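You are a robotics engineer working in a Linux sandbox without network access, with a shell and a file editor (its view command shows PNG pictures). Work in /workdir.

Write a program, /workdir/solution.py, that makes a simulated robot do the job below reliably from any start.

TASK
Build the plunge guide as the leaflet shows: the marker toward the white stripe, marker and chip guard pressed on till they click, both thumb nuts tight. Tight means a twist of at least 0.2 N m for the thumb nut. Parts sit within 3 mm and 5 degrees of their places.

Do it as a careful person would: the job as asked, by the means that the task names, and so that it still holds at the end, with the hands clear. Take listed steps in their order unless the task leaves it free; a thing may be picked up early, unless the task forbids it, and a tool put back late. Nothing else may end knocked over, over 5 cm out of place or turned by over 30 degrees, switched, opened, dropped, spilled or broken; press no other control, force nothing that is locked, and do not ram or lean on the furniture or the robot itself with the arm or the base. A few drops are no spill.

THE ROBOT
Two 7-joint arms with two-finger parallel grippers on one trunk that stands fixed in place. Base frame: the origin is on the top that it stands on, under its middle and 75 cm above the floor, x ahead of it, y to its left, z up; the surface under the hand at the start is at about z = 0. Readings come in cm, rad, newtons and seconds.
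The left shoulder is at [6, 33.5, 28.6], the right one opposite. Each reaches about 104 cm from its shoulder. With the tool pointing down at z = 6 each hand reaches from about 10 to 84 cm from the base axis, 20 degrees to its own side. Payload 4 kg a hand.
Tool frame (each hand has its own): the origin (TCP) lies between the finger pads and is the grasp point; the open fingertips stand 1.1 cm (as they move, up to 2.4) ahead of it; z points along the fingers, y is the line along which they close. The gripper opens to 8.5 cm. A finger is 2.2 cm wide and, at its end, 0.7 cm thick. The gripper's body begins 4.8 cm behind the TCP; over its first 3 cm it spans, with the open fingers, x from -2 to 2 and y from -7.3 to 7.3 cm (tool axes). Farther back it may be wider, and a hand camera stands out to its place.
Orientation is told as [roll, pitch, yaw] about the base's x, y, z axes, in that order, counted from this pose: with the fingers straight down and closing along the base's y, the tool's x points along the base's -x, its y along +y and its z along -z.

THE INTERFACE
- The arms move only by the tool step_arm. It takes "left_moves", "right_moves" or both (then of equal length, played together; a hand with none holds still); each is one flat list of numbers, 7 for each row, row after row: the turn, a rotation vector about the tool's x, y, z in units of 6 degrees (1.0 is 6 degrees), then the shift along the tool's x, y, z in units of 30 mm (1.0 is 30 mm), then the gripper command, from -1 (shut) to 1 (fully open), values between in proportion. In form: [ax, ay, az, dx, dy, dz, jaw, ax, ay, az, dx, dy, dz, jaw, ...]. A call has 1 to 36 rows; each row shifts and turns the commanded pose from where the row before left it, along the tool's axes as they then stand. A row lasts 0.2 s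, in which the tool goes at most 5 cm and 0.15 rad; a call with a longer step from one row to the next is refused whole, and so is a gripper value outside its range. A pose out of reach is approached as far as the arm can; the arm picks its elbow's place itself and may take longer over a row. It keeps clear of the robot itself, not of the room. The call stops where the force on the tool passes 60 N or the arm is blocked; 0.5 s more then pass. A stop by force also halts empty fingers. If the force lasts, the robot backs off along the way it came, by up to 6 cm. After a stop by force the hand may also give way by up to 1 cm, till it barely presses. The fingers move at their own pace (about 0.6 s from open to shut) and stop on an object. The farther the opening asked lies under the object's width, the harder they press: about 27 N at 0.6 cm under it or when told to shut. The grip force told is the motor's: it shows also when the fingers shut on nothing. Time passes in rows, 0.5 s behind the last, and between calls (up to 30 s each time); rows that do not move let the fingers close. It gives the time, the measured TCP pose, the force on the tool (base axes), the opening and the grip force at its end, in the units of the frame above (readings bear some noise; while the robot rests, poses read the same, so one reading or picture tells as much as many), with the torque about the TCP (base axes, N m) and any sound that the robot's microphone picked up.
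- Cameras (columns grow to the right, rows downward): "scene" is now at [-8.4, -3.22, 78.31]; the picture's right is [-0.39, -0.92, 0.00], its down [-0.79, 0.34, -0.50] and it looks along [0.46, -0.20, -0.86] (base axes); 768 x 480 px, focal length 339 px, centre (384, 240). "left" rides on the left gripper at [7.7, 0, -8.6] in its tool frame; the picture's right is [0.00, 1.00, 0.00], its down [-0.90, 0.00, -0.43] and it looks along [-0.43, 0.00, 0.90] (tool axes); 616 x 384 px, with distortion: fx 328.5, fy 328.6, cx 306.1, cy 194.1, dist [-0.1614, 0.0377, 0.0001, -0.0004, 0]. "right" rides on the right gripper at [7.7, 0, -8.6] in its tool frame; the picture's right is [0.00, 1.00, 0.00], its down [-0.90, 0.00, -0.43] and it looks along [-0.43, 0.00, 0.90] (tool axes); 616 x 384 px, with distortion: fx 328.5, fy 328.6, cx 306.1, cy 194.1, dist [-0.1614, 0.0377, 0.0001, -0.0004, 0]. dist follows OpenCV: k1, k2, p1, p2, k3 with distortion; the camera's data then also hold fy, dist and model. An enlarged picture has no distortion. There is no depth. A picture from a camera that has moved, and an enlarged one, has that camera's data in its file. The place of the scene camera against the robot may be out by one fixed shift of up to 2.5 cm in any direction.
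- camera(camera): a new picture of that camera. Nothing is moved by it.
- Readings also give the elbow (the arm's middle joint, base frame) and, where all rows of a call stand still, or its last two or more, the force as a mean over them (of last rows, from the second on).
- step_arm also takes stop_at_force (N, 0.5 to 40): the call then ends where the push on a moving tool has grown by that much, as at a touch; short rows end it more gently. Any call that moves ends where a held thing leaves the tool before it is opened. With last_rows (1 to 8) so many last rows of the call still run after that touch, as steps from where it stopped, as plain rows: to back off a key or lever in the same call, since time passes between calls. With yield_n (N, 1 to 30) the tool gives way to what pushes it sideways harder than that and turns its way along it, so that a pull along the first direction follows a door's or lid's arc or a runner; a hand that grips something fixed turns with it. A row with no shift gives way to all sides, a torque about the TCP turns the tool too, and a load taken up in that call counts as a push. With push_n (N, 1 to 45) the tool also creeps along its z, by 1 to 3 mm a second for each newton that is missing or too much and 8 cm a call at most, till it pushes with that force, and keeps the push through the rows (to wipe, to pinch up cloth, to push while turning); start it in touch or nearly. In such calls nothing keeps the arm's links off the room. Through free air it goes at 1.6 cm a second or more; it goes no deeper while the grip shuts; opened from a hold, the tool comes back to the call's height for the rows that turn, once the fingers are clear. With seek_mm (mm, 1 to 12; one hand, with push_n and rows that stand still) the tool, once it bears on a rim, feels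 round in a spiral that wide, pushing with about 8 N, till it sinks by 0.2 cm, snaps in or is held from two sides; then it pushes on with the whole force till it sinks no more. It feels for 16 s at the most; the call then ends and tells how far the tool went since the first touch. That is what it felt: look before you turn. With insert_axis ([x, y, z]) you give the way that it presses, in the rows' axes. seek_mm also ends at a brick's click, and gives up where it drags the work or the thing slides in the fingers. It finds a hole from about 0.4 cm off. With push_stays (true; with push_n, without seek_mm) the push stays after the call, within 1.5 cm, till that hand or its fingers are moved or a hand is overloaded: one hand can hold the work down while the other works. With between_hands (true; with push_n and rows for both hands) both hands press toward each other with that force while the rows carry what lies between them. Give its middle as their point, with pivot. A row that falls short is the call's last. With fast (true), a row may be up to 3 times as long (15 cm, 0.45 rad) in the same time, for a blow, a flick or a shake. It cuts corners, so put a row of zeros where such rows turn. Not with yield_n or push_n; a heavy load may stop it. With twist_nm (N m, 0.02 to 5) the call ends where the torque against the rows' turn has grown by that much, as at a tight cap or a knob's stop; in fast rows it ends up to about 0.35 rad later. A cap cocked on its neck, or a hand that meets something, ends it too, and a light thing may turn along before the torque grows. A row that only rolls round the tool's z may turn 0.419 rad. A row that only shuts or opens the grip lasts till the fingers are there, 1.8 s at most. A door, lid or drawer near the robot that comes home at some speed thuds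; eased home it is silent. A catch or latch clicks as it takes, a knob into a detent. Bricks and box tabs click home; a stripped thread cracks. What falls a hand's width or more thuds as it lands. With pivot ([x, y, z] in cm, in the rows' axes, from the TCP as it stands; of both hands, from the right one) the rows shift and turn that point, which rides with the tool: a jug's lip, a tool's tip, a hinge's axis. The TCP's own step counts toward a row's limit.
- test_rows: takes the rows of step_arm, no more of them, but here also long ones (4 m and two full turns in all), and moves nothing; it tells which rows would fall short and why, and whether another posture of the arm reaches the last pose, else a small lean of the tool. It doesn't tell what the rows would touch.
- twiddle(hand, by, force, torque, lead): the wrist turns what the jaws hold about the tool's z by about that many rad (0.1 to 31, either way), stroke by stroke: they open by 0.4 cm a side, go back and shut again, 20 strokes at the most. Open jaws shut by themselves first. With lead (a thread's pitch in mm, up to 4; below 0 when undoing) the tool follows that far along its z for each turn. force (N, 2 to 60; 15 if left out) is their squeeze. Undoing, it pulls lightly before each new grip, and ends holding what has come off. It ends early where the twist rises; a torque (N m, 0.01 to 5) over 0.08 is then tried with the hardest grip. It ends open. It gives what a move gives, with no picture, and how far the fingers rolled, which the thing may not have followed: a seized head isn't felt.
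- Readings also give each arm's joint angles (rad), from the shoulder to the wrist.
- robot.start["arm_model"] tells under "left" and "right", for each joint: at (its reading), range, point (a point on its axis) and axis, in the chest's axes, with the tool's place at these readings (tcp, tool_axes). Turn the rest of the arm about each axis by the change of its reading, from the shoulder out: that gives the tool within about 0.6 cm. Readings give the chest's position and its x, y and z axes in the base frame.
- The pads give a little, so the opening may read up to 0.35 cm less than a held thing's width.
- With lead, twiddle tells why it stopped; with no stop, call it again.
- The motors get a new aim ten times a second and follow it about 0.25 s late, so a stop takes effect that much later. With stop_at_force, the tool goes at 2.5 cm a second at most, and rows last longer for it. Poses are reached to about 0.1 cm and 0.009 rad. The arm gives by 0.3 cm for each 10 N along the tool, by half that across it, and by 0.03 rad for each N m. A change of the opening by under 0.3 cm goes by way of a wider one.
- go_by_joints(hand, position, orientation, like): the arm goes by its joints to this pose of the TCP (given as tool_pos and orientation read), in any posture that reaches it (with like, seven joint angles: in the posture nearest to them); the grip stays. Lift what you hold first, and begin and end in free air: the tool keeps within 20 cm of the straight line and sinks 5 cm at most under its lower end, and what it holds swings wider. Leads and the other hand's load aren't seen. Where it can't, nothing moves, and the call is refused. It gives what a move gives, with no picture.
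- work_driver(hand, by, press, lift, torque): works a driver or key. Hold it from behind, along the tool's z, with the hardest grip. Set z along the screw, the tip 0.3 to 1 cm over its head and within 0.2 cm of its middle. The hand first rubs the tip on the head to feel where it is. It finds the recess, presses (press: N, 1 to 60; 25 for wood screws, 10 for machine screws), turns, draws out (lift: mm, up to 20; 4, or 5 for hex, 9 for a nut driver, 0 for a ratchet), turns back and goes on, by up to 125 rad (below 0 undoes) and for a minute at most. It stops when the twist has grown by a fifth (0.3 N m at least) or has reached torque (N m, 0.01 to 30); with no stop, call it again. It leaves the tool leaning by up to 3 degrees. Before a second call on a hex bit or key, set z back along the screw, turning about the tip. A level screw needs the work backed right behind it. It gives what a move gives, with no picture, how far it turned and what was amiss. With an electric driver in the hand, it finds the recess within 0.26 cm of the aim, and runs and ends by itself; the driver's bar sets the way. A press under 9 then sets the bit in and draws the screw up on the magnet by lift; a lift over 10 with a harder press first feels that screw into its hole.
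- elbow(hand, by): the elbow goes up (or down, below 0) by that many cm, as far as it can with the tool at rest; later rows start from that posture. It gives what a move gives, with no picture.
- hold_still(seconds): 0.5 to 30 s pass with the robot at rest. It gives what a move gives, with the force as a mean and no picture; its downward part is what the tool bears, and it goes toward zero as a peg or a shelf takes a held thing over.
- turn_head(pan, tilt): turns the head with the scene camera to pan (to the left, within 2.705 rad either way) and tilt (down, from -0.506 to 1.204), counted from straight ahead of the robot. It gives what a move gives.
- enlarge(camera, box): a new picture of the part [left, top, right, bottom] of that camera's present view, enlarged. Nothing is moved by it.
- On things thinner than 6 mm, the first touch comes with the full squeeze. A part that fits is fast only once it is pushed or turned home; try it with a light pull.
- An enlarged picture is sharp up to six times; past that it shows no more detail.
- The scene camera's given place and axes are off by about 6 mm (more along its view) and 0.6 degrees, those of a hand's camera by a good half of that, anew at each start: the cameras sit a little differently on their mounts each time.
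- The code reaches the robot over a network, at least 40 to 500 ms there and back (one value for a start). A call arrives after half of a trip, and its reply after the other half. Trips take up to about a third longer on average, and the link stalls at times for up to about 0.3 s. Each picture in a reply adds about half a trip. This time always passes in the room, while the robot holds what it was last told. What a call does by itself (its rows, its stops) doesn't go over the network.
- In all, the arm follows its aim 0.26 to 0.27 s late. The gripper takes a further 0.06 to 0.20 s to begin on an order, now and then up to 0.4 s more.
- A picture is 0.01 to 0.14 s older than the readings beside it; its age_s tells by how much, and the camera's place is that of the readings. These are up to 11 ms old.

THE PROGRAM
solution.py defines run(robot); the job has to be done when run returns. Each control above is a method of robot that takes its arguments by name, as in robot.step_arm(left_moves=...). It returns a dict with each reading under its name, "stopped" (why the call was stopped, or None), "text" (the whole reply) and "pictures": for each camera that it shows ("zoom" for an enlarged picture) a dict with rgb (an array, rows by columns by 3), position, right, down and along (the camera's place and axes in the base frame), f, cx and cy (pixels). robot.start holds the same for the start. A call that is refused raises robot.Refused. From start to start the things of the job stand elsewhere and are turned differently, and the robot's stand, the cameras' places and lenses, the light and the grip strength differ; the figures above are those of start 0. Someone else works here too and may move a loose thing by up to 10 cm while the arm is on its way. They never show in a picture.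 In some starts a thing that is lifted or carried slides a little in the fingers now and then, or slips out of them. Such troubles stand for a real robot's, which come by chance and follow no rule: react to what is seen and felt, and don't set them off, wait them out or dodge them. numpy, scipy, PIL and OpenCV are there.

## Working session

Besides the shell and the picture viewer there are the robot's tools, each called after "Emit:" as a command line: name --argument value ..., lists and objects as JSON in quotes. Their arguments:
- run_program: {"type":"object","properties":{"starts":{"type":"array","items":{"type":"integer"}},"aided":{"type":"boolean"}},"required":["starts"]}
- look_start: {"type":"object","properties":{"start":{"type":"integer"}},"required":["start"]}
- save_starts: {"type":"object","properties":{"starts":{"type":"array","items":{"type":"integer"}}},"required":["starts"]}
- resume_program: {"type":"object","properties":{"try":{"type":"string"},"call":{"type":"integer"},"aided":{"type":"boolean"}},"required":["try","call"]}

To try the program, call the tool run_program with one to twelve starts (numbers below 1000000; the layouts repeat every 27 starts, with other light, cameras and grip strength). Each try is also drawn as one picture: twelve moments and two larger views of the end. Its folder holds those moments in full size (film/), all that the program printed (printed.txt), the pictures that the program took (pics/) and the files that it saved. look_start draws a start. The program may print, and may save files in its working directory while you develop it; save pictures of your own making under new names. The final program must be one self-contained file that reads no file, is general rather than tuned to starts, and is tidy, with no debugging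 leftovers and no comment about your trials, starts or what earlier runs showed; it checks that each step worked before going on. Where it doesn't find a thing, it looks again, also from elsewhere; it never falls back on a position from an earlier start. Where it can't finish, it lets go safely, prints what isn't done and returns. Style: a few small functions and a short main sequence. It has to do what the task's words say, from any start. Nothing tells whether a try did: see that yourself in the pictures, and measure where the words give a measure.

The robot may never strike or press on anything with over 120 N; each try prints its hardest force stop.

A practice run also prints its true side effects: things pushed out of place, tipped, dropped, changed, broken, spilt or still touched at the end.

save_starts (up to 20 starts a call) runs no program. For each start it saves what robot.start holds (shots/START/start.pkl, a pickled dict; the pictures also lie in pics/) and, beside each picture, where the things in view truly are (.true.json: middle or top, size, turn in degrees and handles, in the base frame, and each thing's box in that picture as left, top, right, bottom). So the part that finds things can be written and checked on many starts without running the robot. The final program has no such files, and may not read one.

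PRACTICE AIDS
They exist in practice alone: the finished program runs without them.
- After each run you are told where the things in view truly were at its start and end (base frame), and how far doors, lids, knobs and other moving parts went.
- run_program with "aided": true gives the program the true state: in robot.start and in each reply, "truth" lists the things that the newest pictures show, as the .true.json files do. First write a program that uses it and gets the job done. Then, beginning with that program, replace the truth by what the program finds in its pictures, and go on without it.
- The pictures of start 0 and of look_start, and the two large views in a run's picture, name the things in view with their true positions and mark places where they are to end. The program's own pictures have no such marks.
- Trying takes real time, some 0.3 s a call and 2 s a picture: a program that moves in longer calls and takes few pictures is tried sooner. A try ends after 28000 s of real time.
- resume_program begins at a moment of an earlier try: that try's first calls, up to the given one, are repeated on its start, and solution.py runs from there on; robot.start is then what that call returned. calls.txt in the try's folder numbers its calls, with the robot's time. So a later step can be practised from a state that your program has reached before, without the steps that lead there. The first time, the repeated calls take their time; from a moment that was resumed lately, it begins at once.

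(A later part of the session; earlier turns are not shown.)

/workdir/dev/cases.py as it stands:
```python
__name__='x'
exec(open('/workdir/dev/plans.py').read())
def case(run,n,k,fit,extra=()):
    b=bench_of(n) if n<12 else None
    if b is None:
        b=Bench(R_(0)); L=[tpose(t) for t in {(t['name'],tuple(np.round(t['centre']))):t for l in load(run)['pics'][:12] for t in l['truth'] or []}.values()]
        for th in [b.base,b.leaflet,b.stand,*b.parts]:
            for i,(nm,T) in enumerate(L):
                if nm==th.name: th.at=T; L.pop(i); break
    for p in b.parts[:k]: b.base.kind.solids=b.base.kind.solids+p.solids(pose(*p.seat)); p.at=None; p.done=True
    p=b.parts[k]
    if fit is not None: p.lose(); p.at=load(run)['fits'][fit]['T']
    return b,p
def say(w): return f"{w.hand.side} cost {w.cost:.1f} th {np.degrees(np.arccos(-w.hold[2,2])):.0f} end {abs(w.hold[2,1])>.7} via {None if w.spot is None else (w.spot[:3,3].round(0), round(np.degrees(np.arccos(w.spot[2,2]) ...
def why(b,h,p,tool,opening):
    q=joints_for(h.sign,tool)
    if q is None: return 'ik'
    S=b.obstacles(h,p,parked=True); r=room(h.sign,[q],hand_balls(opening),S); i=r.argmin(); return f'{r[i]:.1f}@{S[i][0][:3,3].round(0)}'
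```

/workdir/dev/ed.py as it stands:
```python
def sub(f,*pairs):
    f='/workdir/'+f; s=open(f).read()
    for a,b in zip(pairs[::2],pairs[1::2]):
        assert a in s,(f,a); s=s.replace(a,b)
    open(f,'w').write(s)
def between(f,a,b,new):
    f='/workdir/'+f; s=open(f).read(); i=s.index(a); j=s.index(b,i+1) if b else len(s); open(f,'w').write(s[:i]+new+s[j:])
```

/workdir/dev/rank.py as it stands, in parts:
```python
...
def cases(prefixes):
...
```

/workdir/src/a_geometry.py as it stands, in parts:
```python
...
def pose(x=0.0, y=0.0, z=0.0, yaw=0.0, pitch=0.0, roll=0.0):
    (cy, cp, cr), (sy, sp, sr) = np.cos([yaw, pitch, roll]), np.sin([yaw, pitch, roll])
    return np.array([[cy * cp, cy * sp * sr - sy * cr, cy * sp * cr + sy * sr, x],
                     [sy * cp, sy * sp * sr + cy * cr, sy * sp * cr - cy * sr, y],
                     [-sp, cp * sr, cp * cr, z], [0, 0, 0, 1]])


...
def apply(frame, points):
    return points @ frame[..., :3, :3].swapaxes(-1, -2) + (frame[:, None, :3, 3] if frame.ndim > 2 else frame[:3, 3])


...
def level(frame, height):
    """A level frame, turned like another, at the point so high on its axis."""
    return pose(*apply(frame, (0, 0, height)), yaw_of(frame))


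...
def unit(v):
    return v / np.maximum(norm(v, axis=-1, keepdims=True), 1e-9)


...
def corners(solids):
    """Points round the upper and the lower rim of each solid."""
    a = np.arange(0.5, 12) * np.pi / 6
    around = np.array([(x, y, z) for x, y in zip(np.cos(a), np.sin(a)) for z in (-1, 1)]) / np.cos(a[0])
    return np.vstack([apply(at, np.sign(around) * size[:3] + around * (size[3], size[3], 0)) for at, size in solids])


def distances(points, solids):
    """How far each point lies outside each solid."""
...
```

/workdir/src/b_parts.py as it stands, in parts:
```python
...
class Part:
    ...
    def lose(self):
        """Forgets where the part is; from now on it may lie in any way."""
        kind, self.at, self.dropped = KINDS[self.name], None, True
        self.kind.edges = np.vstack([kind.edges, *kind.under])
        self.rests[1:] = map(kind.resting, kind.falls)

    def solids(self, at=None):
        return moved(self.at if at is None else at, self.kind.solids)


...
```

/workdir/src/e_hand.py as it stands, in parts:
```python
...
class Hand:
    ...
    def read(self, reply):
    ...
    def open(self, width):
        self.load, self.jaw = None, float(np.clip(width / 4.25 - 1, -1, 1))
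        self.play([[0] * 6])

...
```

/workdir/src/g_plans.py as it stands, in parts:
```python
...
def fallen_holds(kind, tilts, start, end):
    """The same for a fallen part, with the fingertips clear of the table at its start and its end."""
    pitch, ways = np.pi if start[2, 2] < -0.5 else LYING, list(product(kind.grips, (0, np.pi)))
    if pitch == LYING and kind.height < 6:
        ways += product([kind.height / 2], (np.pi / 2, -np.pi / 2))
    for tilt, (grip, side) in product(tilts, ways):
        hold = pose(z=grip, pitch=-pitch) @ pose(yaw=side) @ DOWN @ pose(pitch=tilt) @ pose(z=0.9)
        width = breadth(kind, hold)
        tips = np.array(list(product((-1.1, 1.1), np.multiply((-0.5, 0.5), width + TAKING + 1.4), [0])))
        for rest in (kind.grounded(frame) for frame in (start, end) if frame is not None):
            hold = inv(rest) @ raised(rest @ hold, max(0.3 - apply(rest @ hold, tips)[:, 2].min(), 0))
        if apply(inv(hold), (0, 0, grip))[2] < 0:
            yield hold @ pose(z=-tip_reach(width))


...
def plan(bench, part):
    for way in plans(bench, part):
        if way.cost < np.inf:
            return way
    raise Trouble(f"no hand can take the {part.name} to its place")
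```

```bash
cd /workdir; cat > /tmp/e.py <<'E'
exec(open('/workdir/dev/ed.py').read())
sub('src/g_plans.py','max(0.3 - apply','max(0.25 - apply','if apply(inv(hold), (0, 0, grip))[2] < 0:','if apply(inv(hold), np.array([(0, 0, grip - 0.4), (0, 0, grip + 0.4)]))[:, 2].min() < 0:')
E
python3 /tmp/e.py; cat > dev/mc.py <<'E'
exec(open('/workdir/dev/cases.py').read())
def sample_case(seed):
    rng=np.random.default_rng(seed); n=int(rng.integers(11)); k=int(rng.choice([0,1,2,3,5,6,7,9,10]))
    b,p=case(None,n,k,None)
    if p.at is None: return None
    src=p.at[:2,3].copy(); p.lose(); rest=p.rests[int(rng.integers(1,len(p.rests)))]
    S=b.solids(p); xy=src+rng.uniform(0,.8)*(b.base.at[:2,3]-src)+rng.normal(size=2)*5; yaw=rng.uniform(0,7); d=unit(rng.normal(size=2))
    for step in range(200):
        T=pose(*(xy+d*step*.15),0,yaw)@rest
        pts=np.vstack([corners(p.solids(T)),apply(T,p.kind.body),apply(T,np.linspace((0,0,0),(0,0,p.kind.height),9))])
        if distances(pts,S).min()>0.05: break
    p.at=T; return b,p,n,step
if __name__=='x' and len(sys.argv)>2:
  for seed in range(int(sys.argv[1]),int(sys.argv[2])):
    c=sample_case(seed)
    if not c: continue
    b,p,n,step=c; t=time.time(); out=[]
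    lab=f"{seed} L{n} {p.name} p{np.degrees(np.arccos(p.at[2,2])):.0f} {level(p.at,p.kind.height/2)[:2,3].round(0)} touch {step>0}"
    try:
        for i in range(5):
            w=plan(b,p); out.append(w.hand.side[0]+('E' if abs(w.hold[2,1])>.7 else '')+f'{w.cost:.0f}')
            if w.spot is None: break
            p.at=w.spot
        print('OK',lab,*out,round(time.time()-t),flush=True)
    except Trouble: print('NONE',lab,*out,round(time.time()-t),flush=True)
E
export OMP_NUM_THREADS=1 OPENBLAS_NUM_THREADS=1; timeout 560 python3 dev/mc.py 0 40 > /tmp/m1.txt & timeout 560 python3 dev/mc.py 40 80 > /tmp/m2.txt; wait; cat /tmp/m1.txt /tmp/m2.txt | cut -d' ' -f1 | sort | uniq -c; grep -h NONE /tmp/m1.txt /tmp/m2.txt; grep -h OK /tmp/m1.txt | head -14
```

```text
     12 NONE
     68 OK
NONE 8 L7 spring p90 [ 17. -19.] touch True 11
NONE 10 L8 thumb nut p90 [33. -2.] touch True 5
NONE 11 L1 chip guard p90 [16. 11.] touch True 5
NONE 12 L6 spring p90 [18. 20.] touch True 11
NONE 28 L7 thumb nut p90 [ 24. -22.] touch True 6
NONE 29 L10 drill bush p180 [18. 11.] touch False 5
NONE 31 L6 thumb nut p180 [33. 20.] touch True 8
NONE 47 L1 spindle p86 [ 9. -2.] touch True 5
NONE 62 L4 bearing p180 [13. 11.] touch True 2
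NONE 65 L1 drill bush p180 [29. 11.] touch False 5
NONE 68 L5 marker p87 [31.  9.] touch False 7
NONE 79 L1 thumb nut p53 [15.  3.] touch True 5
OK 0 L9 bearing p180 [22. 46.] touch False r9 l10 r3 2
OK 1 L5 marker p87 [32.  1.] touch True l6 l9 r1 5
OK 2 L9 spring p90 [28. 11.] touch True l9 r1 1
OK 3 L8 drill bush p90 [18.  4.] touch True r5 r9 r2 8
OK 4 L7 thumb nut p53 [ 28. -24.] touch False l9 l2 1
OK 5 L7 thumb nut p90 [ 30. -14.] touch False l7 l11 r2 3
OK 6 L4 marker p87 [  1. -12.] touch False l4 l10 r1 3
OK 7 L10 bearing p72 [17. 17.] touch False r5 l11 l3 7
OK 9 L4 thumb nut p53 [29. 19.] touch False r6 r2 1
OK 13 L9 thumb nut p53 [27. 20.] touch True l8 r2 1
OK 14 L1 thumb nut p180 [10. -7.] touch False l13 r10 r2 3
OK 15 L10 spindle p86 [19. 15.] touch True r10 r8 3
OK 16 L5 bearing p72 [22. 58.] touch False l8 r3 1
OK 17 L8 thumb nut p90 [ 22. -15.] touch False l11 l2 1
```

```bash
cd /workdir && ls && cat mk.sh && wc -l src/* && ls runs 2>/dev/null | tail -5
```

```text
dev
lg.sh
mk.sh
mont.py
old
pics
runs
shots
solution.py
src
start0
#!/bin/sh
cd /workdir
python3 - "$@" <<'P'
import glob,sys
t='\n\n\n'.join(open(f).read().strip('\n') for f in sorted(glob.glob('src/*.py')))+'\n'
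for a in sys.argv[1:]: t+=open(f'dev/{a}.py').read()
compile(t,'solution.py','exec'); open('solution.py','w').write(t); print(t.count('\n'),'lines')
P
  138 src/a_geometry.py
  139 src/b_parts.py
  192 src/c_sight.py
   88 src/d_body.py
  145 src/e_hand.py
  199 src/f_bench.py
  117 src/g_plans.py
  230 src/h_steps.py
 1248 total
012_start9
013_start1
013_start13
013_start2
014_start13
```

```bash
cd /workdir && cat src/a_geometry* src/b_parts*
```

```text
"""Builds the plunge guide of the leaflet.

Lengths are in cm, poses are 4 x 4 matrices in the base frame. Every part is
found by fitting a model of its edges to the hand cameras' pictures.
"""
from contextlib import suppress
from copy import copy
from dataclasses import dataclass
from itertools import islice, product

import cv2
import numpy as np
from numpy.linalg import inv, norm
from scipy.optimize import least_squares
from scipy.spatial.transform import Rotation


class Trouble(Exception):
    """A step didn't work."""


# ---------------------------------------------------------------- geometry

def pose(x=0.0, y=0.0, z=0.0, yaw=0.0, pitch=0.0, roll=0.0):
    (cy, cp, cr), (sy, sp, sr) = np.cos([yaw, pitch, roll]), np.sin([yaw, pitch, roll])
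    return np.array([[cy * cp, cy * sp * sr - sy * cr, cy * sp * cr + sy * sr, x],
                     [sy * cp, sy * sp * sr + cy * cr, sy * sp * cr - cy * sr, y],
                     [-sp, cp * sr, cp * cr, z], [0, 0, 0, 1]])


def poses(xs, ys, yaws=(0,)):
    """Level poses on a grid."""
    frames = np.tile([pose(yaw=yaw) for yaw in yaws], (len(xs), len(ys), 1, 1, 1))
    frames[..., 0, 3], frames[..., 1, 3] = np.reshape(xs, (-1, 1, 1)), np.reshape(ys, (-1, 1))
    return frames.reshape(-1, 4, 4)


def apply(frame, points):
    return points @ frame[..., :3, :3].swapaxes(-1, -2) + (frame[:, None, :3, 3] if frame.ndim > 2 else frame[:3, 3])


def raised(frame, by):
    return pose(z=by) @ frame


def yaw_of(frame):
    return np.arctan2(-frame[0, 1], frame[1, 1])


def upright(frame):
    return frame[2, 2] > 0.97


def level(frame, height):
    """A level frame, turned like another, at the point so high on its axis."""
    return pose(*apply(frame, (0, 0, height)), yaw_of(frame))


def about(pivot, change):
    return pivot @ change @ inv(pivot)


def turn_between(a, b):
    return Rotation.from_matrix(a[:3, :3].T @ b[:3, :3]).as_rotvec()


def apart(a, b):
    return norm(a[:3, 3] - b[:3, 3])


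def unit(v):
    return v / np.maximum(norm(v, axis=-1, keepdims=True), 1e-9)


def pieces(items, size):
    return [items[first:first + size] for first in range(0, len(items), size)]


def block(hx, hy, z0, z1, x=0.0, y=0.0, radius=0.0):
    """An upright solid: a frame at its middle, its half sizes and the radius laid round them."""
    return pose(x, y, (z0 + z1) / 2), np.array([hx, hy, (z1 - z0) / 2, radius])


def drum(radius, z0, z1, x=0.0, y=0.0):
    return block(0, 0, z0, z1, x, y, radius)


def rod(a, b, radius):
    d = np.subtract(b, a)
    frame = pose(*a, yaw=np.arctan2(d[1], d[0]), pitch=np.arctan2(np.hypot(d[0], d[1]), d[2]))
    return moved(frame, [drum(radius, 0, norm(d))])[0]


def moved(frame, solids):
    return [(frame @ at, size) for at, size in solids]


def corners(solids):
    """Points round the upper and the lower rim of each solid."""
    a = np.arange(0.5, 12) * np.pi / 6
    around = np.array([(x, y, z) for x, y in zip(np.cos(a), np.sin(a)) for z in (-1, 1)]) / np.cos(a[0])
    return np.vstack([apply(at, np.sign(around) * size[:3] + around * (size[3], size[3], 0)) for at, size in solids])


def distances(points, solids):
    """How far each point lies outside each solid."""
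    frames, sizes = (np.array(column) for column in zip(*solids))
    local = np.abs((points - frames[:, None, :3, 3]) @ frames[:, :3, :3]) - sizes[:, None, :3]
    flat = norm(np.maximum(local[..., :2], 0), axis=-1) + np.minimum(local[..., :2].max(-1), 0)
    both = np.stack([flat - sizes[:, 3:], local[..., 2]], -1)
    return norm(np.maximum(both, 0), axis=-1) + np.minimum(both.max(-1), 0)


# An edge model has a row for each point: place, direction and the signed radius
# of a round surface about it, whose outline is what the camera sees (0 for a sharp edge).

def ring(radius, z, x=0.0, y=0.0, wire=0.0, count=36):
    a = np.linspace(0, 2 * np.pi, count, endpoint=False)
    c, s, o = np.cos(a), np.sin(a), np.ones(count)
    return np.c_[x + radius * c, y + radius * s, z * o, -s, c, 0 * o, wire * o]


def line(a, b, count=12, wire=0.0):
    d = np.subtract(b, a)
    places = a + (np.arange(count)[:, None] + 0.5) / count * d
    return np.c_[places, np.tile(unit(d), (count, 1)), np.full(count, wire)]


def flanks(radius, z0, z1, x=0.0, y=0.0, count=6):
    return np.vstack([line((x, y, z0), (x, y, z1), count, wire) for wire in (radius, -radius)])


def outline(x0, x1, y0, y1, z, wire=0.0, spacing=0.6):
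    ends = np.array([(x0, y0, z), (x1, y0, z), (x1, y1, z), (x0, y1, z)])
    return np.vstack([line(a, b, max(4, int(norm(b - a) / spacing)), -wire)
                      for a, b in zip(ends, np.roll(ends, -1, 0))])


# ---------------------------------------------------------------- the parts

@dataclass
class Kind:
    """A kind of part, in a frame under its middle."""
    edges: list
    solids: list
    colour: str
    width: float = 0.0      # between the fingers
    tips: float = 0.0       # how high on it the fingertips end
    turns: tuple = ()       # the turns in which it looks the same; none given for a round part
    lies: float = 0.0       # how high over the table it is laid out
    leans: float = 0.0      # and how far it may lean there
    falls: tuple = ()       # the other pitches at which it can come to rest, once it has fallen
    grips: tuple = ()       # where along its axis it can be held then
    under: tuple = ()       # and the edges that show only then

    def __post_init__(self):
        self.edges = np.vstack(self.edges)
        self.height = max(at[2, 3] + size[2] for at, size in self.solids)
        inside = np.array(list(product((-0.85, -0.3, 0.3, 0.85), (-0.8, 0, 0.8), (-0.6, 0.8))))
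        self.body = np.vstack([apply(at, inside * (size[:3] + (0.7 * size[3], 0.7 * size[3], 0)))
                               for at, size in self.solids[:2 if self.height < 15 else 1]])

    def grounded(self, frame):
        """A pose, raised or lowered till the part rests on the table."""
        return raised(frame, -corners(moved(frame, self.solids))[:, 2].min())

    def resting(self, pitch):
        return self.grounded(pose(pitch=pitch) @ pose(z=-self.height / 2))

    def swivel(self, frame):
        """The turn on the table that shifts the part's ends by 1 cm; 0 where no turn shows."""
        if not self.turns and abs(frame[2, 2]) > 0.97:
            return 0.0
        return 2 / np.ptp(corners(moved(pose(yaw=-yaw_of(frame)) @ frame, self.solids))[:, :2], axis=0).max()


LYING = np.pi / 2
PLATE, SHOULDER, POST_TOP, POSTS = 1.8, 15.0, 17.2, (-5.5, 5.5)
CARRIAGE_SEAT, PIN_Y = 7.3, -4.1

SHEET = pose(y=-9.65, roll=-0.55)
PRINT = np.vstack([line((x, 0, 0.9), (x, 0, 27.4), 15) for x in (-21, -19.9, -9.95, 0, 9.95, 19.9, 21)]
                  + [line((-19.9, 0, z), (19.9, 0, z), 20) for z in (0, 0.9, 9.7, 18.6)]
                  + [line((10.5, 0, z), (19.5, 0, z), 8) for z in (1.8, 7.9)])

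KINDS = {
    "leaflet": Kind([np.c_[apply(SHEET, PRINT[:, :3]), PRINT[:, 3:6] @ SHEET[:3, :3].T, PRINT[:, 6]]],
                    moved(SHEET @ pose(y=0.3), [block(21, 0, 0, 31.5, radius=1.0)]), "grey", turns=(0,)),
    "base": Kind(
        [outline(-7, 7, -4.91, -4.11, PLATE + 0.01, spacing=0.35), ring(1.0, PLATE, count=20),
         outline(-8.4, 8.4, -5.4, 5.4, PLATE - 0.1, wire=0.1, spacing=1.2)]
        + [ring(0.3, POST_TOP, x, count=20) for x in POSTS] + [flanks(0.7, 8, 14.7, x) for x in POSTS],
        [block(8.5, 5.5, 0, PLATE)] + [drum(0.7, 0, SHOULDER, x) for x in POSTS]
        + [drum(0.4, SHOULDER, POST_TOP, x) for x in POSTS], "slate", turns=(0,)),
    "drill bush": Kind(
        [ring(1.305, 2.8), ring(0.585, 2.8, count=24), flanks(1.36, 1.5, 2.7), ring(1.345, 1.42, count=24),
         flanks(0.89, 0.1, 1.3, count=3)],
        [drum(1.35, 1.4, 2.8), drum(0.89, 0, 1.4)], "grey", 2.7, 1.95,
        falls=(LYING, np.pi, 1.25), grips=(2.1,), under=(ring(0.86, 0, count=24), ring(0.585, 0, count=24))),
    "chip guard": Kind(
        [ring(2.437, 3.4, count=48), ring(2.236, 3.4, count=48), flanks(2.45, 0.1, 3.3), ring(2.45, 0)],
        [drum(2.45, 0, 3.4)], "red", 4.9, 1.2, falls=(LYING,), grips=(1.7,), under=(ring(2.236, 0),)),
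    "spring": Kind(
        [ring(0.96, 5.15, wire=0.185), ring(0.96, 5.15, wire=-0.185), ring(0.96, 0.35, wire=-0.185),
         flanks(1.12, 0.3, 5.1, count=14)],
        [drum(1.12, 0, 5.15)], "green", 2.3, 4.1,
        falls=(LYING,), grips=(2.6, 4.1, 1.1), under=(ring(0.96, 0.35, wire=0.185),)),
    "carriage": Kind(
        [ring(1.3, 3), outline(-7.1, 7.1, -1.77, 1.77, 2.84, wire=0.16)] + [ring(0.865, 3, x) for x in POSTS]
        + [outline(-7.26, 7.26, -1.94, 1.94, 0.1, spacing=1.5), outline(-1.08, 1.08, -5.18, -1.9, 1.0)],
        [block(7.28, 1.96, 0, 3), block(1.1, 1.6, 0, 1.05, y=-3.6)], "orange", 4.0, 1.25, (0,)),
    "marker": Kind(
        [ring(0, 2.39, wire=0.95), flanks(0.8, 0.1, 1.1), ring(0.8, 0.02), ring(0.79, 1.14)],
        [drum(0.92, 2.19, 2.59), drum(0.8, 0, 1.15), drum(0.65, 1.7, 3.08), drum(0.2, 3.1, 3.35)], "grey", 1.9, 1.1,
        falls=(1.51,), grips=(2.39,)),
    "bearing": Kind(
        [ring(1.55, 2.4), ring(1.28, 2.4), ring(0.8, 2.4, count=24), ring(0.634, 2.4, count=20),
         flanks(1.59, 1.3, 2.3, count=4), ring(1.585, 1.22, count=24)],
        [drum(1.6, 1.2, 2.4), drum(1.2, 0, 1.2)], "grey", 3.2, 1.4,
        falls=(LYING, np.pi, 1.25), grips=(1.8,),
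        under=(ring(1.17, 0), ring(0.634, 0, count=20), flanks(1.2, 0.1, 1.1, count=4))),
    "stand": Kind([outline(-2.76, 2.76, -2.76, 2.76, 5.8, wire=0.2), outline(-2.93, 2.93, -2.93, 2.93, 0.1, spacing=1.2)],
                  [block(2.97, 2.97, 0, 6)], "wood", turns=tuple(np.arange(4) * np.pi / 2)),
    "spindle": Kind(
        [ring(1.06, 10.35), flanks(1.1, 9.1, 10.3), ring(1.1, 9.02), ring(0.35, 14.4, count=18), flanks(0.51, 10.6, 14.2),
         flanks(0.5, 4.8, 9.0, count=12), flanks(0.39, 0.3, 4.3, count=8), ring(0.38, 0.1, count=16)],
        [drum(0.42, 10.35, 14.4), drum(1.08, 9.0, 10.35), drum(0.4, 0, 9.0)], "grey", 1.05, 11.9,
        lies=0.6, leans=0.015, falls=(1.495,), grips=(12.4, 7.0)),
    "bridge": Kind(
        [ring(0.95, 1.2), outline(-7.1, 7.1, -1.5, 1.5, 1.0, wire=0.2),
         outline(-7.27, 7.27, -1.67, 1.67, 0.05, spacing=1.5)] + [ring(0.465, 1.2, x, count=24) for x in POSTS],
        [block(7.3, 1.7, 0, 1.2)], "slate", 3.4, 0.15, (0, np.pi), 1.0, falls=(0,)),
    "rest": Kind([outline(-3.5, 3.5, -2.5, 2.5, 1)], [block(0.5, 2.5, 0, 0.95, x) for x in (-3, 3)], "wood"),
    "thumb nut": Kind(
        [ring(1.305, 1.8, count=48), ring(0.515, 1.8, count=24), flanks(1.32, 0.7, 1.7, count=4)],
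        [drum(1.35, 0.6, 1.8), drum(0.9, 0, 0.6)], "brass", 2.7, 0.45,
        falls=(LYING, np.pi, 0.93), grips=(1.2,), under=(ring(1.305, 0.6), ring(0.87, 0), ring(0.515, 0, count=24))),
}


@dataclass(eq=False)
class Part:
    """A part, its place in the base's frame, and how far above that it meets what it goes on."""
    name: str
    seat: tuple = None
    entry: float = 0.0
    drops: tuple = (0,)     # how high over its place it may be let go, to slide down the posts
    at: np.ndarray = None
    dropped: bool = False
    fast: bool = False      # clicked on or screwed tight
    done: bool = False

    def __post_init__(self):
        self.kind = copy(KINDS[self.name])
        self.rests = [pose(z=self.kind.lies)]

    def lose(self):
        """Forgets where the part is; from now on it may lie in any way."""
        kind, self.at, self.dropped = KINDS[self.name], None, True
        self.kind.edges = np.vstack([kind.edges, *kind.under])
        self.rests[1:] = map(kind.resting, kind.falls)

    def solids(self, at=None):
        return moved(self.at if at is None else at, self.kind.solids)


def parts_in_order():
    return [Part("drill bush", (0, 0, PLATE - 1.4), 1.8), Part("chip guard", (0, 0, PLATE), 1.4),
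            *(Part("spring", (x, 0, PLATE), POST_TOP - PLATE, (4.8,)) for x in POSTS),
            Part("carriage", (0, 0, CARRIAGE_SEAT), POST_TOP - CARRIAGE_SEAT, (0.5, 1.7, 3.0)),
            Part("marker", (0, PIN_Y, CARRIAGE_SEAT + 1.2), 1.0),
            Part("bearing", (0, 0, CARRIAGE_SEAT + 1.8), 1.2),
            Part("spindle", (0, 0, CARRIAGE_SEAT + 4.2 - 9.0), 9.0),
            Part("bridge", (0, 0, SHOULDER), POST_TOP - SHOULDER),
            *(Part("thumb nut", (x, 0, SHOULDER + 1.2), 1.0) for x in POSTS)]
```

```bash
cd /workdir && cat src/c_sight* src/d_body* src/e_hand*
```

```text
# ---------------------------------------------------------------- pictures

# Colours as log red/green and log green/blue, against the table's.
COLOURS = {"green": (-0.56, 0.31), "red": (0.6, 0.04), "brass": (0.22, 0.85), "orange": (0.41, 0.72),
           "wood": (0.26, 0.26), "slate": (-0.11, -0.16)}


def sample(image, pixels, way=cv2.INTER_LINEAR):
    values = [cv2.remap(image, some[None], None, way)[0] for some in pieces(pixels.reshape(-1, 2).astype(np.float32), 30000)]
    return np.concatenate(values).reshape(pixels.shape[:-1] + image.shape[2:])


class Picture:
    """A picture from a hand's camera, with its edges worked out."""

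    def __init__(self, data, hand):
        self.hand, self.rgb = hand, data["rgb"].astype(np.float32)
        self.given = pose(*data["position"])
        self.given[:3, :3] = Rotation.from_matrix(np.transpose([data["right"], data["down"], data["along"]])).as_matrix()
        self.focal, self.centre = np.array([data["f"], data.get("fy", data["f"])]), np.array([data["cx"], data["cy"]])
        self.lens, self.size = data.get("dist", (0, 0)), np.array(self.rgb.shape[1::-1])
        self.fingers = moved(hand.at, finger_solids(hand.width))
        shade = cv2.GaussianBlur(np.sqrt(self.rgb + 4), (0, 0), 0.7)
        dx, dy = (cv2.Sobel(shade, -1, *order, scale=1 / 8) for order in ((1, 0), (0, 1)))
        self.slope = np.dstack([dx * dx - dy * dy, 2 * dx * dy, dx * dx + dy * dy]).reshape(*dx.shape, 3).sum(-1)

    @property
    def camera(self):
        return self.given @ self.hand.mount

    def lens_pixels(self, local):
        flat = local[..., :2] / np.maximum(local[..., 2:], 0.1)
        r2 = np.minimum((flat ** 2).sum(-1, keepdims=True), 2.0)
        return flat * (1 + self.lens[0] * r2 + self.lens[1] * r2 ** 2) * self.focal + self.centre

    def pixels(self, points):
        return self.lens_pixels(apply(inv(self.camera), points))

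    def scale(self, point):
        """Pixels to the cm at a point."""
        return self.focal[0] / max(apply(inv(self.camera), point)[2], 1)

    def trace(self, edges, frames):
        """For an edge model at one pose or many: its pixels, their normals, and its points as the camera has them."""
        local = (inv(self.camera) @ frames).astype(np.float32 if frames.ndim > 2 else float)
        edges = edges.astype(local.dtype)
        places = apply(local, edges[:, :3])
        side = unit(np.cross(edges[:, 3:6] @ local[..., :3, :3].swapaxes(-1, -2), places))
        places = places + side * edges[:, 6:]
        return self.lens_pixels(places), unit(side[..., :2]), places

    def shows(self, points, solids):
        """Which points are in the picture, and not behind a solid or a finger."""
        rays = self.camera[:3, 3] - points
        far, rays = norm(rays, axis=1, keepdims=True), unit(rays)
        gone, free = np.full((len(points), 1), 0.3), np.ones(len(points), bool)
        for _ in range(20):
            room = distances(points + rays * gone, solids + self.fingers).min(0)
            free &= room > -0.04
            gone = np.minimum(gone + np.maximum(room, 0.25)[:, None], far)
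        return free & (np.abs(self.pixels(points) - self.size / 2) < self.size / 2 - 3).all(-1)

    def shown(self, edges, frame, solids):
        return edges[self.shows(apply(self.camera, self.trace(edges, frame)[2]), solids)]

    def agreement(self, edges, frames, blur, soft=0.0):
        """How well the picture's edges run along a model's, at each of many poses. Soft ones can be discounted."""
        ways = self.slope[..., :2] / (self.slope[..., 2:] + 0.08)
        ways = cv2.GaussianBlur(ways, (0, 0), blur) - soft * cv2.GaussianBlur(ways, (0, 0), 2.5 * blur)
        scores = []
        for some in pieces(frames, 500):
            pixels, normals, _ = self.trace(edges, some)
            scores.append((sample(ways, pixels) * doubled(normals)).sum(-1).mean(-1))
        return np.concatenate(scores)

    def nearest_edges(self, edges, frame, reach):
        """For each point of a model the edge within reach across it, its normal, and how clear it is."""
        pixels, normals, _ = self.trace(edges, frame)
        across = np.arange(-np.ceil(reach) - 4, np.ceil(reach) + 4.1, 0.5)
        slope = sample(self.slope, pixels[:, None] + normals[:, None] * across[:, None], cv2.INTER_CUBIC)
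        strength = np.sqrt(np.maximum((slope[..., :2] * doubled(normals)[:, None]).sum(-1), 0))
        before, here, after = strength[:, :-2], strength[:, 1:-1], strength[:, 2:]
        sharp = np.maximum(here - 1.3 * cv2.erode(here, np.ones((1, 17))) - 0.06, 0) * (here >= before) * (here >= after)
        peaks = np.sqrt(sharp) * np.exp(-(across[1:-1] / reach) ** 2)
        best = np.arange(len(edges)), peaks.argmax(1)
        between = 0.25 * (before - after) / np.minimum(before - 2 * here + after, -1e-6)
        offsets = (across[1:-1] + np.clip(between, -0.5, 0.5))[best]
        return pixels + normals * offsets[:, None], normals, np.minimum(sharp[best] / 0.15, 1)

    def cue(self, colour, solids):
        """How far each pixel of a wide picture, beside the solids, has a colour. Grey is detail without colour."""
        level = np.log(cv2.GaussianBlur(self.rgb, (0, 0), 0.7) + 8)
        tint = -np.diff(level - np.median(level[40:240, 100:-100], axis=(0, 1)))
        if colour == "grey":
            detail = cv2.blur(np.sqrt(self.slope[..., 2]), (7, 7))
            cue = np.clip(detail / 0.4 - 0.5, 0, 1) * np.clip(2 - norm(tint, axis=-1) / 0.16, 0, 1)
        else:
            x, y = np.divide(COLOURS[colour], np.square(COLOURS[colour]).sum())
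            cue = np.clip(2.5 * (tint @ (x, y) - 2 * np.abs(tint @ (-y, x))) - 0.3, 0, 1).astype(np.float32)
        for solid in solids + self.fingers:
            local = apply(inv(self.camera), corners([solid]))
            if local[:, 2].min() > 1:
                cv2.fillConvexPoly(cue, cv2.convexHull(self.lens_pixels(local).astype(np.int32)), 0)
        return cue


def doubled(normals):
    x, y = normals[..., 0], normals[..., 1]
    return np.stack([x * x - y * y, 2 * x * y], -1)


def fit(picture, edges, guess, pivot, spread, solids, reach=0.2):
    """Moves a model from a guess onto a picture's edges; gives its pose and the share of its edges that was met.

    The spread tells how far x, y, z, yaw, pitch and roll may be out in the frame of the pivot.
    """
    seen, scale = picture.shown(edges, guess, solids), picture.scale(apply(guess, edges[:, :3].mean(0)))
    if len(seen) < 9:
        return guess, 0.0

    def placed(values):
        return about(pivot, pose(*values * spread)) @ guess

    def misses(values):
        return ((picture.trace(seen, placed(values))[0] - found) * normals).sum(1) / scale

    values, blur = np.zeros(6), np.hypot(0.018, 0.4 / scale)
    for reach in np.geomspace(reach, 0.05, 5):
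        found, normals, clear = picture.nearest_edges(seen, placed(values), max(reach * scale, 1.5))
        for _ in range(3):
            miss = misses(values)
            slopes = np.array([misses(values + step) - miss for step in np.eye(6) * 1e-3]) / 1e-3
            weighted = slopes * clear / (blur ** 2 + (miss * 0.05 / reach) ** 2) * 20 / len(miss)
            values -= np.linalg.solve(weighted @ slopes.T + np.eye(6), weighted @ miss + values)
    return placed(values), np.sum(clear * (np.abs(misses(values)) < 2.2 * blur)) / max(len(seen), 0.3 * len(edges))


def align(picture, edges, guess, frames, blur, solids):
    """Of many poses round a guess, the one at which a model's edges best run along the picture's, and how well."""
    seen = picture.shown(edges, guess, solids)
    if len(seen) < 8:
        return guess, 0.0
    scores = picture.agreement(seen, frames, blur * picture.scale(guess[:3, 3]), 0.8)
    return frames[scores.argmax()], scores.max() * min(len(seen) / (0.3 * len(edges)), 1)


def locate(picture, thing, guesses, span, solids):
    """Fits a thing that lies within a span of one of the guesses. A camera that isn't calibrated may misjudge its height too."""
    kind, shifts, rough = thing.kind, np.linspace(-span, span, 17), not picture.hand.calibrated

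    def nearby(guess):
        yaws = np.unique(np.linspace(-0.6, 0.6, 11) * kind.swivel(guess))
        frames = about(level(guess, kind.height / 2), poses(shifts, shifts, yaws)) @ guess
        if rough:
            ray = unit((picture.camera - guess)[:3, 3])
            frames = np.vstack([pose(*ray * depth) @ frames for depth in np.linspace(-1.2, 1.2, 5)])
        return align(picture, kind.edges, guess, frames, span / 12, solids + thing.solids(guess))

    def fitted(guess):
        spread = (0.4, 0.4, 0, 0.4 * kind.swivel(guess), kind.leans, kind.leans)
        return fit(picture, kind.edges, guess, level(guess, kind.height / 2),
                   (0.5, 0.5, 0.5, 0.03, 0.01, 0.01) if rough else spread, solids + thing.solids(guess))

    likely = sorted(map(nearby, guesses), key=lambda found: -found[1])[:4]
    return max((fitted(guess) for guess, _ in likely), key=lambda found: found[1])


def headings(kind, rest, step):
    """A resting pose, turned all the way round in steps that shift the part's ends by so much."""
    swivel = kind.swivel(rest)
    return poses([0], [0], np.arange(0, 2 * np.pi / max(len(kind.turns), 1), step * swivel) if swivel else [0]) @ rest


def candidates(picture, kind, rest, middle, span, solids):
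    """The likeliest poses of a kind of part within a span of a place in a wide picture, with their scores."""
    step, cue = 0.6 if kind.turns else 0.25, picture.cue(kind.colour, solids)
    places = poses(*(np.arange(at - span, at + span, step) for at in middle[:2]))
    near = cv2.blur(cue, (15, 15)) if kind.turns else cv2.dilate(cue, None, iterations=6)
    places = places[sample(near, picture.pixels(places[:, :3, 3] + (0, 0, apply(rest, kind.body)[:, 2].mean()))) > 0.3]
    if not len(places):
        return []
    frames = (places[:, None] @ headings(kind, rest, 0.5)).reshape(-1, 4, 4)
    colour = np.concatenate([sample(cue, picture.pixels(apply(some, kind.body))).mean(1) for some in pieces(frames, 9000)])
    likely = np.argsort(colour)[-6000:]
    frames, found = frames[likely], []
    scores = np.sqrt(colour[likely]) * (colour[likely] > 0.25) * picture.agreement(kind.edges[::2], frames, step * 3)
    while len(found) < 3 and scores.max() > 0.1:
        best = frames[scores.argmax()]
        if distances(apply(best, kind.body), solids).min() > -0.3:
            found.append((scores.max(), best))
        scores[(norm(frames[:, :2, 3] - best[:2, 3], axis=1) < 1.5) & (frames[:, :2, 1] @ best[:2, 1] > 0)] = 0
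    return found
# ---------------------------------------------------------------- the robot's body

UPPER_ARM, FOREARM, WRIST = 42.08, 31.43, 30.95
JOINT_LIMITS = np.array([2.8, 2.1, 2.8, 2.49, 2.8, 1.99, 2.75])
DOWN = pose(pitch=np.pi)
CAMERA = np.array([[0, -0.903, -0.43, 7.7], [1, 0, 0, 0], [0, -0.43, 0.903, -8.6], [0, 0, 0, 1]])
MAST = [drum(5.2, 0, 9), block(10, 2.8, 8, 12, x=-1), rod((0, 0, 9), (-16, 0, 72), 2.3), drum(10, 70, 90, x=-15)]
FEET = [drum(radius, z0, z1, 6, y) for y in (33, -33) for radius, z0, z1 in ((4.8, 0, 16), (6, 16, 34))]
TABLE = [block(300, 300, -9, 0)]


def shoulder(sign):
    return np.array([6.0, 33.0 * sign, 28.58])


def joints_for(sign, tool):
    """The elbow-up posture (swing, lift, elbow and three wrist angles) for a tool pose, or None."""
    w = apply(tool, (0, 0, -WRIST)) - shoulder(sign)
    bend = (w @ w - UPPER_ARM ** 2 - FOREARM ** 2) / (2 * UPPER_ARM * FOREARM)
    if abs(bend) > 0.97:
        return None
    swing, elbow = np.arctan2(w[1], w[0]), np.arccos(bend)
    lift = np.arctan2(np.hypot(w[0], w[1]), w[2]) - np.arctan2(FOREARM * np.sin(elbow), UPPER_ARM + FOREARM * bend)
    m = pose(yaw=swing, pitch=lift + elbow)[:3, :3].T @ tool[:3, :3] * (-1, -1, 1)
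    q = np.array([swing, lift, 0, elbow, np.arctan2(m[1, 2], m[0, 2]), np.arccos(np.clip(m[2, 2], -1, 1)),
                  np.arctan2(m[2, 1], -m[2, 0])])
    return q if np.all(np.abs(q) < JOINT_LIMITS) else None


def arm_frames(sign, q):
    """The elbow's, the wrist's and the tool's frame in a posture."""
    elbow = pose(*shoulder(sign), q[0], q[1]) @ pose(z=UPPER_ARM, yaw=q[2], pitch=q[3])
    wrist = elbow @ pose(z=FOREARM, yaw=q[4], pitch=q[5])
    return elbow, wrist, wrist @ pose(z=WRIST, yaw=q[6] + np.pi)


def tip_reach(opening):
    """How far the fingertips stand ahead of the tool's origin."""
    return min(2.4, np.sqrt(5.75 ** 2 - (opening / 2 - 0.55) ** 2) - 3.3)


def hand_balls(opening):
    """The hand as balls (x, y, z, radius) in the tool's frame."""
    tip, half = tip_reach(opening), opening / 2
    finger = [(x, half + r, tip - back, r) for x in (-0.7, 0, 0.7)
              for back, r in ((0.4, 0.4), (1.1, 0.45), (2, 0.55), (3, 0.6))]
    finger += [(x, *np.add((half + 1.3, tip - 4.7), t * np.array([4.2 + 0.2 * half - half, -3.3 - tip])), 1.25)
               for x in (-0.7, 0.7) for t in (0, 0.33, 0.66, 1)]
    finger += [(0, 2, -6.8, 2), (0, 3.5, -8.3, 2), (-4.3, 0.6, -9.4, 1.25), (-4.3, 0.6, -11, 1.25), (5.3, 2.8, -17.8, 2.4)]
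    middle = [(0, 0, -6.8, 2), (8.2, 0, -9.8, 1.9), (6, 0, -11, 1), (5.5, 0, -17.8, 2.4), (0, 0, -12, 4.1)]
    middle += [(0, 0, -back, 4.4 + back / 60) for back in (15, 19, 23, 27, 31)]
    return np.vstack([finger, np.multiply(finger, (1, -1, 1, 1)), middle])


def arm_balls(sign, q, balls):
    """The hand's balls, the forearm and the top of the upper arm in the base frame."""
    elbow, wrist, tool = arm_frames(sign, q)
    links = np.vstack([np.linspace(wrist[:3, 3], elbow[:3, 3], 7), np.linspace(elbow[:3, 3], shoulder(sign), 7)[1:4]])
    return np.vstack([np.c_[apply(tool, balls[:, :3]), balls[:, 3]], np.c_[links, np.full(len(links), 5.5)]])


def arm_solids(sign, q):
    elbow, wrist, tool = (frame[:3, 3] for frame in arm_frames(sign, q))
    return [rod(shoulder(sign), elbow, 6), rod(elbow, wrist, 6), rod(wrist, tool, 6), rod((wrist + tool) / 2, tool, 10)]


def room(sign, postures, balls, solids):
    """The least room between the arm in these postures and each solid."""
    body = np.vstack([arm_balls(sign, q, balls) for q in postures])
    return (distances(body[:, :3], solids) - body[:, 3]).min(1)


def strain(sign, tools, balls, solids):
    """How awkward these tool poses are for an arm; endless where it can't take them."""
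    postures = [joints_for(sign, tool) for tool in tools]
    if any(q is None for q in postures) or np.abs(np.diff(postures, axis=0)).max(initial=0) > 1.5:
        return np.inf
    gaps, q = room(sign, postures, balls, solids), np.abs(postures).max(0)
    if gaps.min() < 0.1:
        return np.inf
    return np.sum(np.maximum(1.6 - gaps, 0) ** 2) + 0.03 * q[6] ** 2 + 3 * np.maximum(q - JOINT_LIMITS + 0.3, 0).sum()


def finger_solids(opening):
    tip, half = tip_reach(opening), opening / 2
    return [solid for sign in (1, -1) for solid in (block(1.15, 0.4, tip - 3.8, tip + 0.05, y=sign * (half + 0.4)),
                                                    block(1.4, 0.8, tip - 6, tip - 2, y=sign * (half + 0.9)),
                                                    rod((0, sign * (half + 1), tip - 5), (0, sign * 5.5, -7), 1.7))]
# ---------------------------------------------------------------- moving a hand

class Hand:
    """One arm with its gripper and its camera."""

    def __init__(self, robot, side, sign):
        self.robot, self.side, self.sign = robot, side, sign
        self.mirror = np.array([-sign, 1, sign, 1, sign, 1, sign])
        self.mount = pose()                 # how the camera truly sits against its given place
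        self.load, self.held = None, None   # the part in the fingers, and its pose in the tool's frame
        self.seen, self.grip = None, 0.0    # that pose in the camera's frame, and the opening, as at the grasp
        self.origin = None                  # where the part was taken from
        self.jaw, self.calibrated, self.clicked = 1.0, False, False
        self.read(robot.start)
        self.view = Picture(robot.start["pictures"][side], self)

    def read(self, reply):
        reading = {key.split("_", 1)[1]: value for key, value in reply.items() if key.startswith(self.side + "_")}
        self.at = pose(*reading["tool_pos"], *reading["orientation"][::-1]) @ DOWN
        self.joints, self.width = self.mirror * reading["joint angles"], reading["grip_width"]
        self.clicked |= any(line.startswith("heard") and ("snap" in line or "click" in line)
                            for line in reply["text"].splitlines())
        if self.load:
            self.load.at = self.at @ self.held
        return reply

    def check_load(self):
        if self.load and self.width < self.grip - 0.45:
            part, self.load = self.load, None
            part.lose()
            raise Trouble(f"the {part.name} slipped out")

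    def check(self, reply):
        self.check_load()
        if reply["stopped"]:
            raise Trouble(f"the {self.side} arm {reply['stopped']}")

    def play(self, rows, **options):
        for some in pieces(rows, 36):
            moves = [float(value) for row in some for value in (*row, self.jaw)]
            reply = self.read(self.robot.step_arm(**{self.side + "_moves": moves}, **options))
            if reply["stopped"]:
                break
        return reply

    def rows(self, path, step):
        """The rows that take the tool along straight lines through these poses."""
        rows = []
        for start, end in zip([self.at, *path], path):
            turn, shift = turn_between(start, end), (end - start)[:3, 3] @ start[:3, :3]
            count = int(max(norm(shift) / step, norm(turn) / 0.145)) + 1
            for done in np.arange(count) / count:
                along = Rotation.from_rotvec(-turn * done).apply(shift)
                rows.append([*np.degrees(turn) / 6 / count, *along / 3 / count])
        return rows

    def move(self, *path, step=4.0):
        self.check(self.play(self.rows(path, step)))

    def feel(self, goal, force, step=0.25):
        """Moves slowly toward a pose; tells whether it got there without meeting this force."""
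        reply = self.play(self.rows([goal], step), stop_at_force=force)
        self.check_load()
        return not reply["stopped"]

    def press(self, force, rows=5, **options):
        self.play([[0] * 6] * rows, push_n=force, insert_axis=(-self.at[2, :3]).tolist(), **options)
        self.check_load()

    def open(self, width):
        self.load, self.jaw = None, float(np.clip(width / 4.25 - 1, -1, 1))
        self.play([[0] * 6])

    def balls(self):
        load = corners(self.load.solids(self.held)) if self.load else ()
        return np.vstack([hand_balls(self.width), *((*point, 0.3) for point in load)])

    def imagine(self, tool):
        """A stand-in for the wide picture that the camera would give with the tool at this pose."""
        view = copy(self.view)
        view.given, view.fingers = tool @ CAMERA, moved(tool, finger_solids(self.width))
        return view

    def look(self):
        return Picture(self.robot.camera(camera=self.side)["pictures"][self.side], self)

    def look_at(self, solids, margin=0.6):
        """A picture enlarged on these solids."""
        points = corners([(at, size + (0, 0, margin / 2, margin)) for at, size in solids])
        pixels, whole = self.imagine(self.at).pixels(points), self.view.size
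        size = whole * np.clip((np.ptp(pixels, axis=0) / whole).max(), 1 / 6, 1)
        corner = np.clip((pixels.min(0) + pixels.max(0) - size) / 2, 0, whole - size)
        box = [int(value) for value in (*corner, *(corner + size))]
        return Picture(self.robot.enlarge(camera=self.side, box=box)["pictures"]["zoom"], self)

    def above(self, frame, height):
        """The highest pose over another, up to a height, that the arm can take."""
        lifts = (raised(frame, by) for by in np.arange(height - frame[2, 3], 0, -3))
        return next((lift for lift in lifts if joints_for(self.sign, lift) is not None), frame)

    def way(self, goal, solids):
        """The lowest free way to a pose: up to a start, through some postures to an end, and down."""
        balls, ways, chance = self.balls(), [], np.random.default_rng(0)

        def add(start, end, stops):
            postures = np.vstack([np.linspace(a, b, 25) for a, b in zip(stops, stops[1:])])
            ways.append((room(self.sign, postures, balls, solids).min(), start, end, stops))
            return ways[-1][0] > 2.5

        for height in np.arange(min(self.at[2, 3], goal[2, 3]), 56, 3):
            start, end = self.above(self.at, height), self.above(goal, height)
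            first, last = joints_for(self.sign, start), joints_for(self.sign, end)
            first = self.joints if first is None or abs(first[6] - self.joints[6]) > 2 else first
            if last is not None and add(start, end, [first, last]):
                break
        plain = list(ways)
        for spread in np.linspace(0.15, 0.7, 80) if plain and max(way[0] for way in plain) < 1 else ():
            _, start, end, (first, last) = plain[chance.integers(len(plain))]
            detour = (first + last) / 2 + spread * chance.normal(size=7) * (1, 1, 0, 1, 0, 1, 0)
            if np.all(np.abs(detour) < JOINT_LIMITS - 0.1) and detour[3] > 0.3 and add(start, end, [first, detour, last]):
                break
        best = max(ways, key=lambda way: way[0], default=None)
        if not best or best[0] < min(0.3, room(self.sign, [self.joints, best[3][-1]], balls, solids).min() - 0.3):
            raise Trouble(f"the {self.side} arm has no free way")
        return best[1:]

    def travel(self, goal, solids):
        start, end, stops = self.way(goal, solids)
        if apart(self.at, start) > 0.1:
            self.move(start)
        if np.ptp(stops, axis=0).max() < 0.4 and apart(start, end) < 16 and len(stops) == 2:
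            return self.move(end, goal, step=3.0)
        for first, last in zip(stops, stops[1:]):
            try:
                self.swing(last)
            except self.robot.Refused:
                self.move(*(arm_frames(self.sign, q)[2] for q in np.linspace(first, last, 13)[1:]))
        if apart(end, goal) > 0.1:
            self.move(goal)

    def swing(self, posture):
        goal = arm_frames(self.sign, posture)[2]
        angles = Rotation.from_matrix((goal @ DOWN)[:3, :3]).as_euler("xyz")
        self.check(self.read(self.robot.go_by_joints(
            hand=self.side, position=goal[:3, 3].tolist(), orientation=angles.tolist(), like=(self.mirror * posture).tolist())))
```

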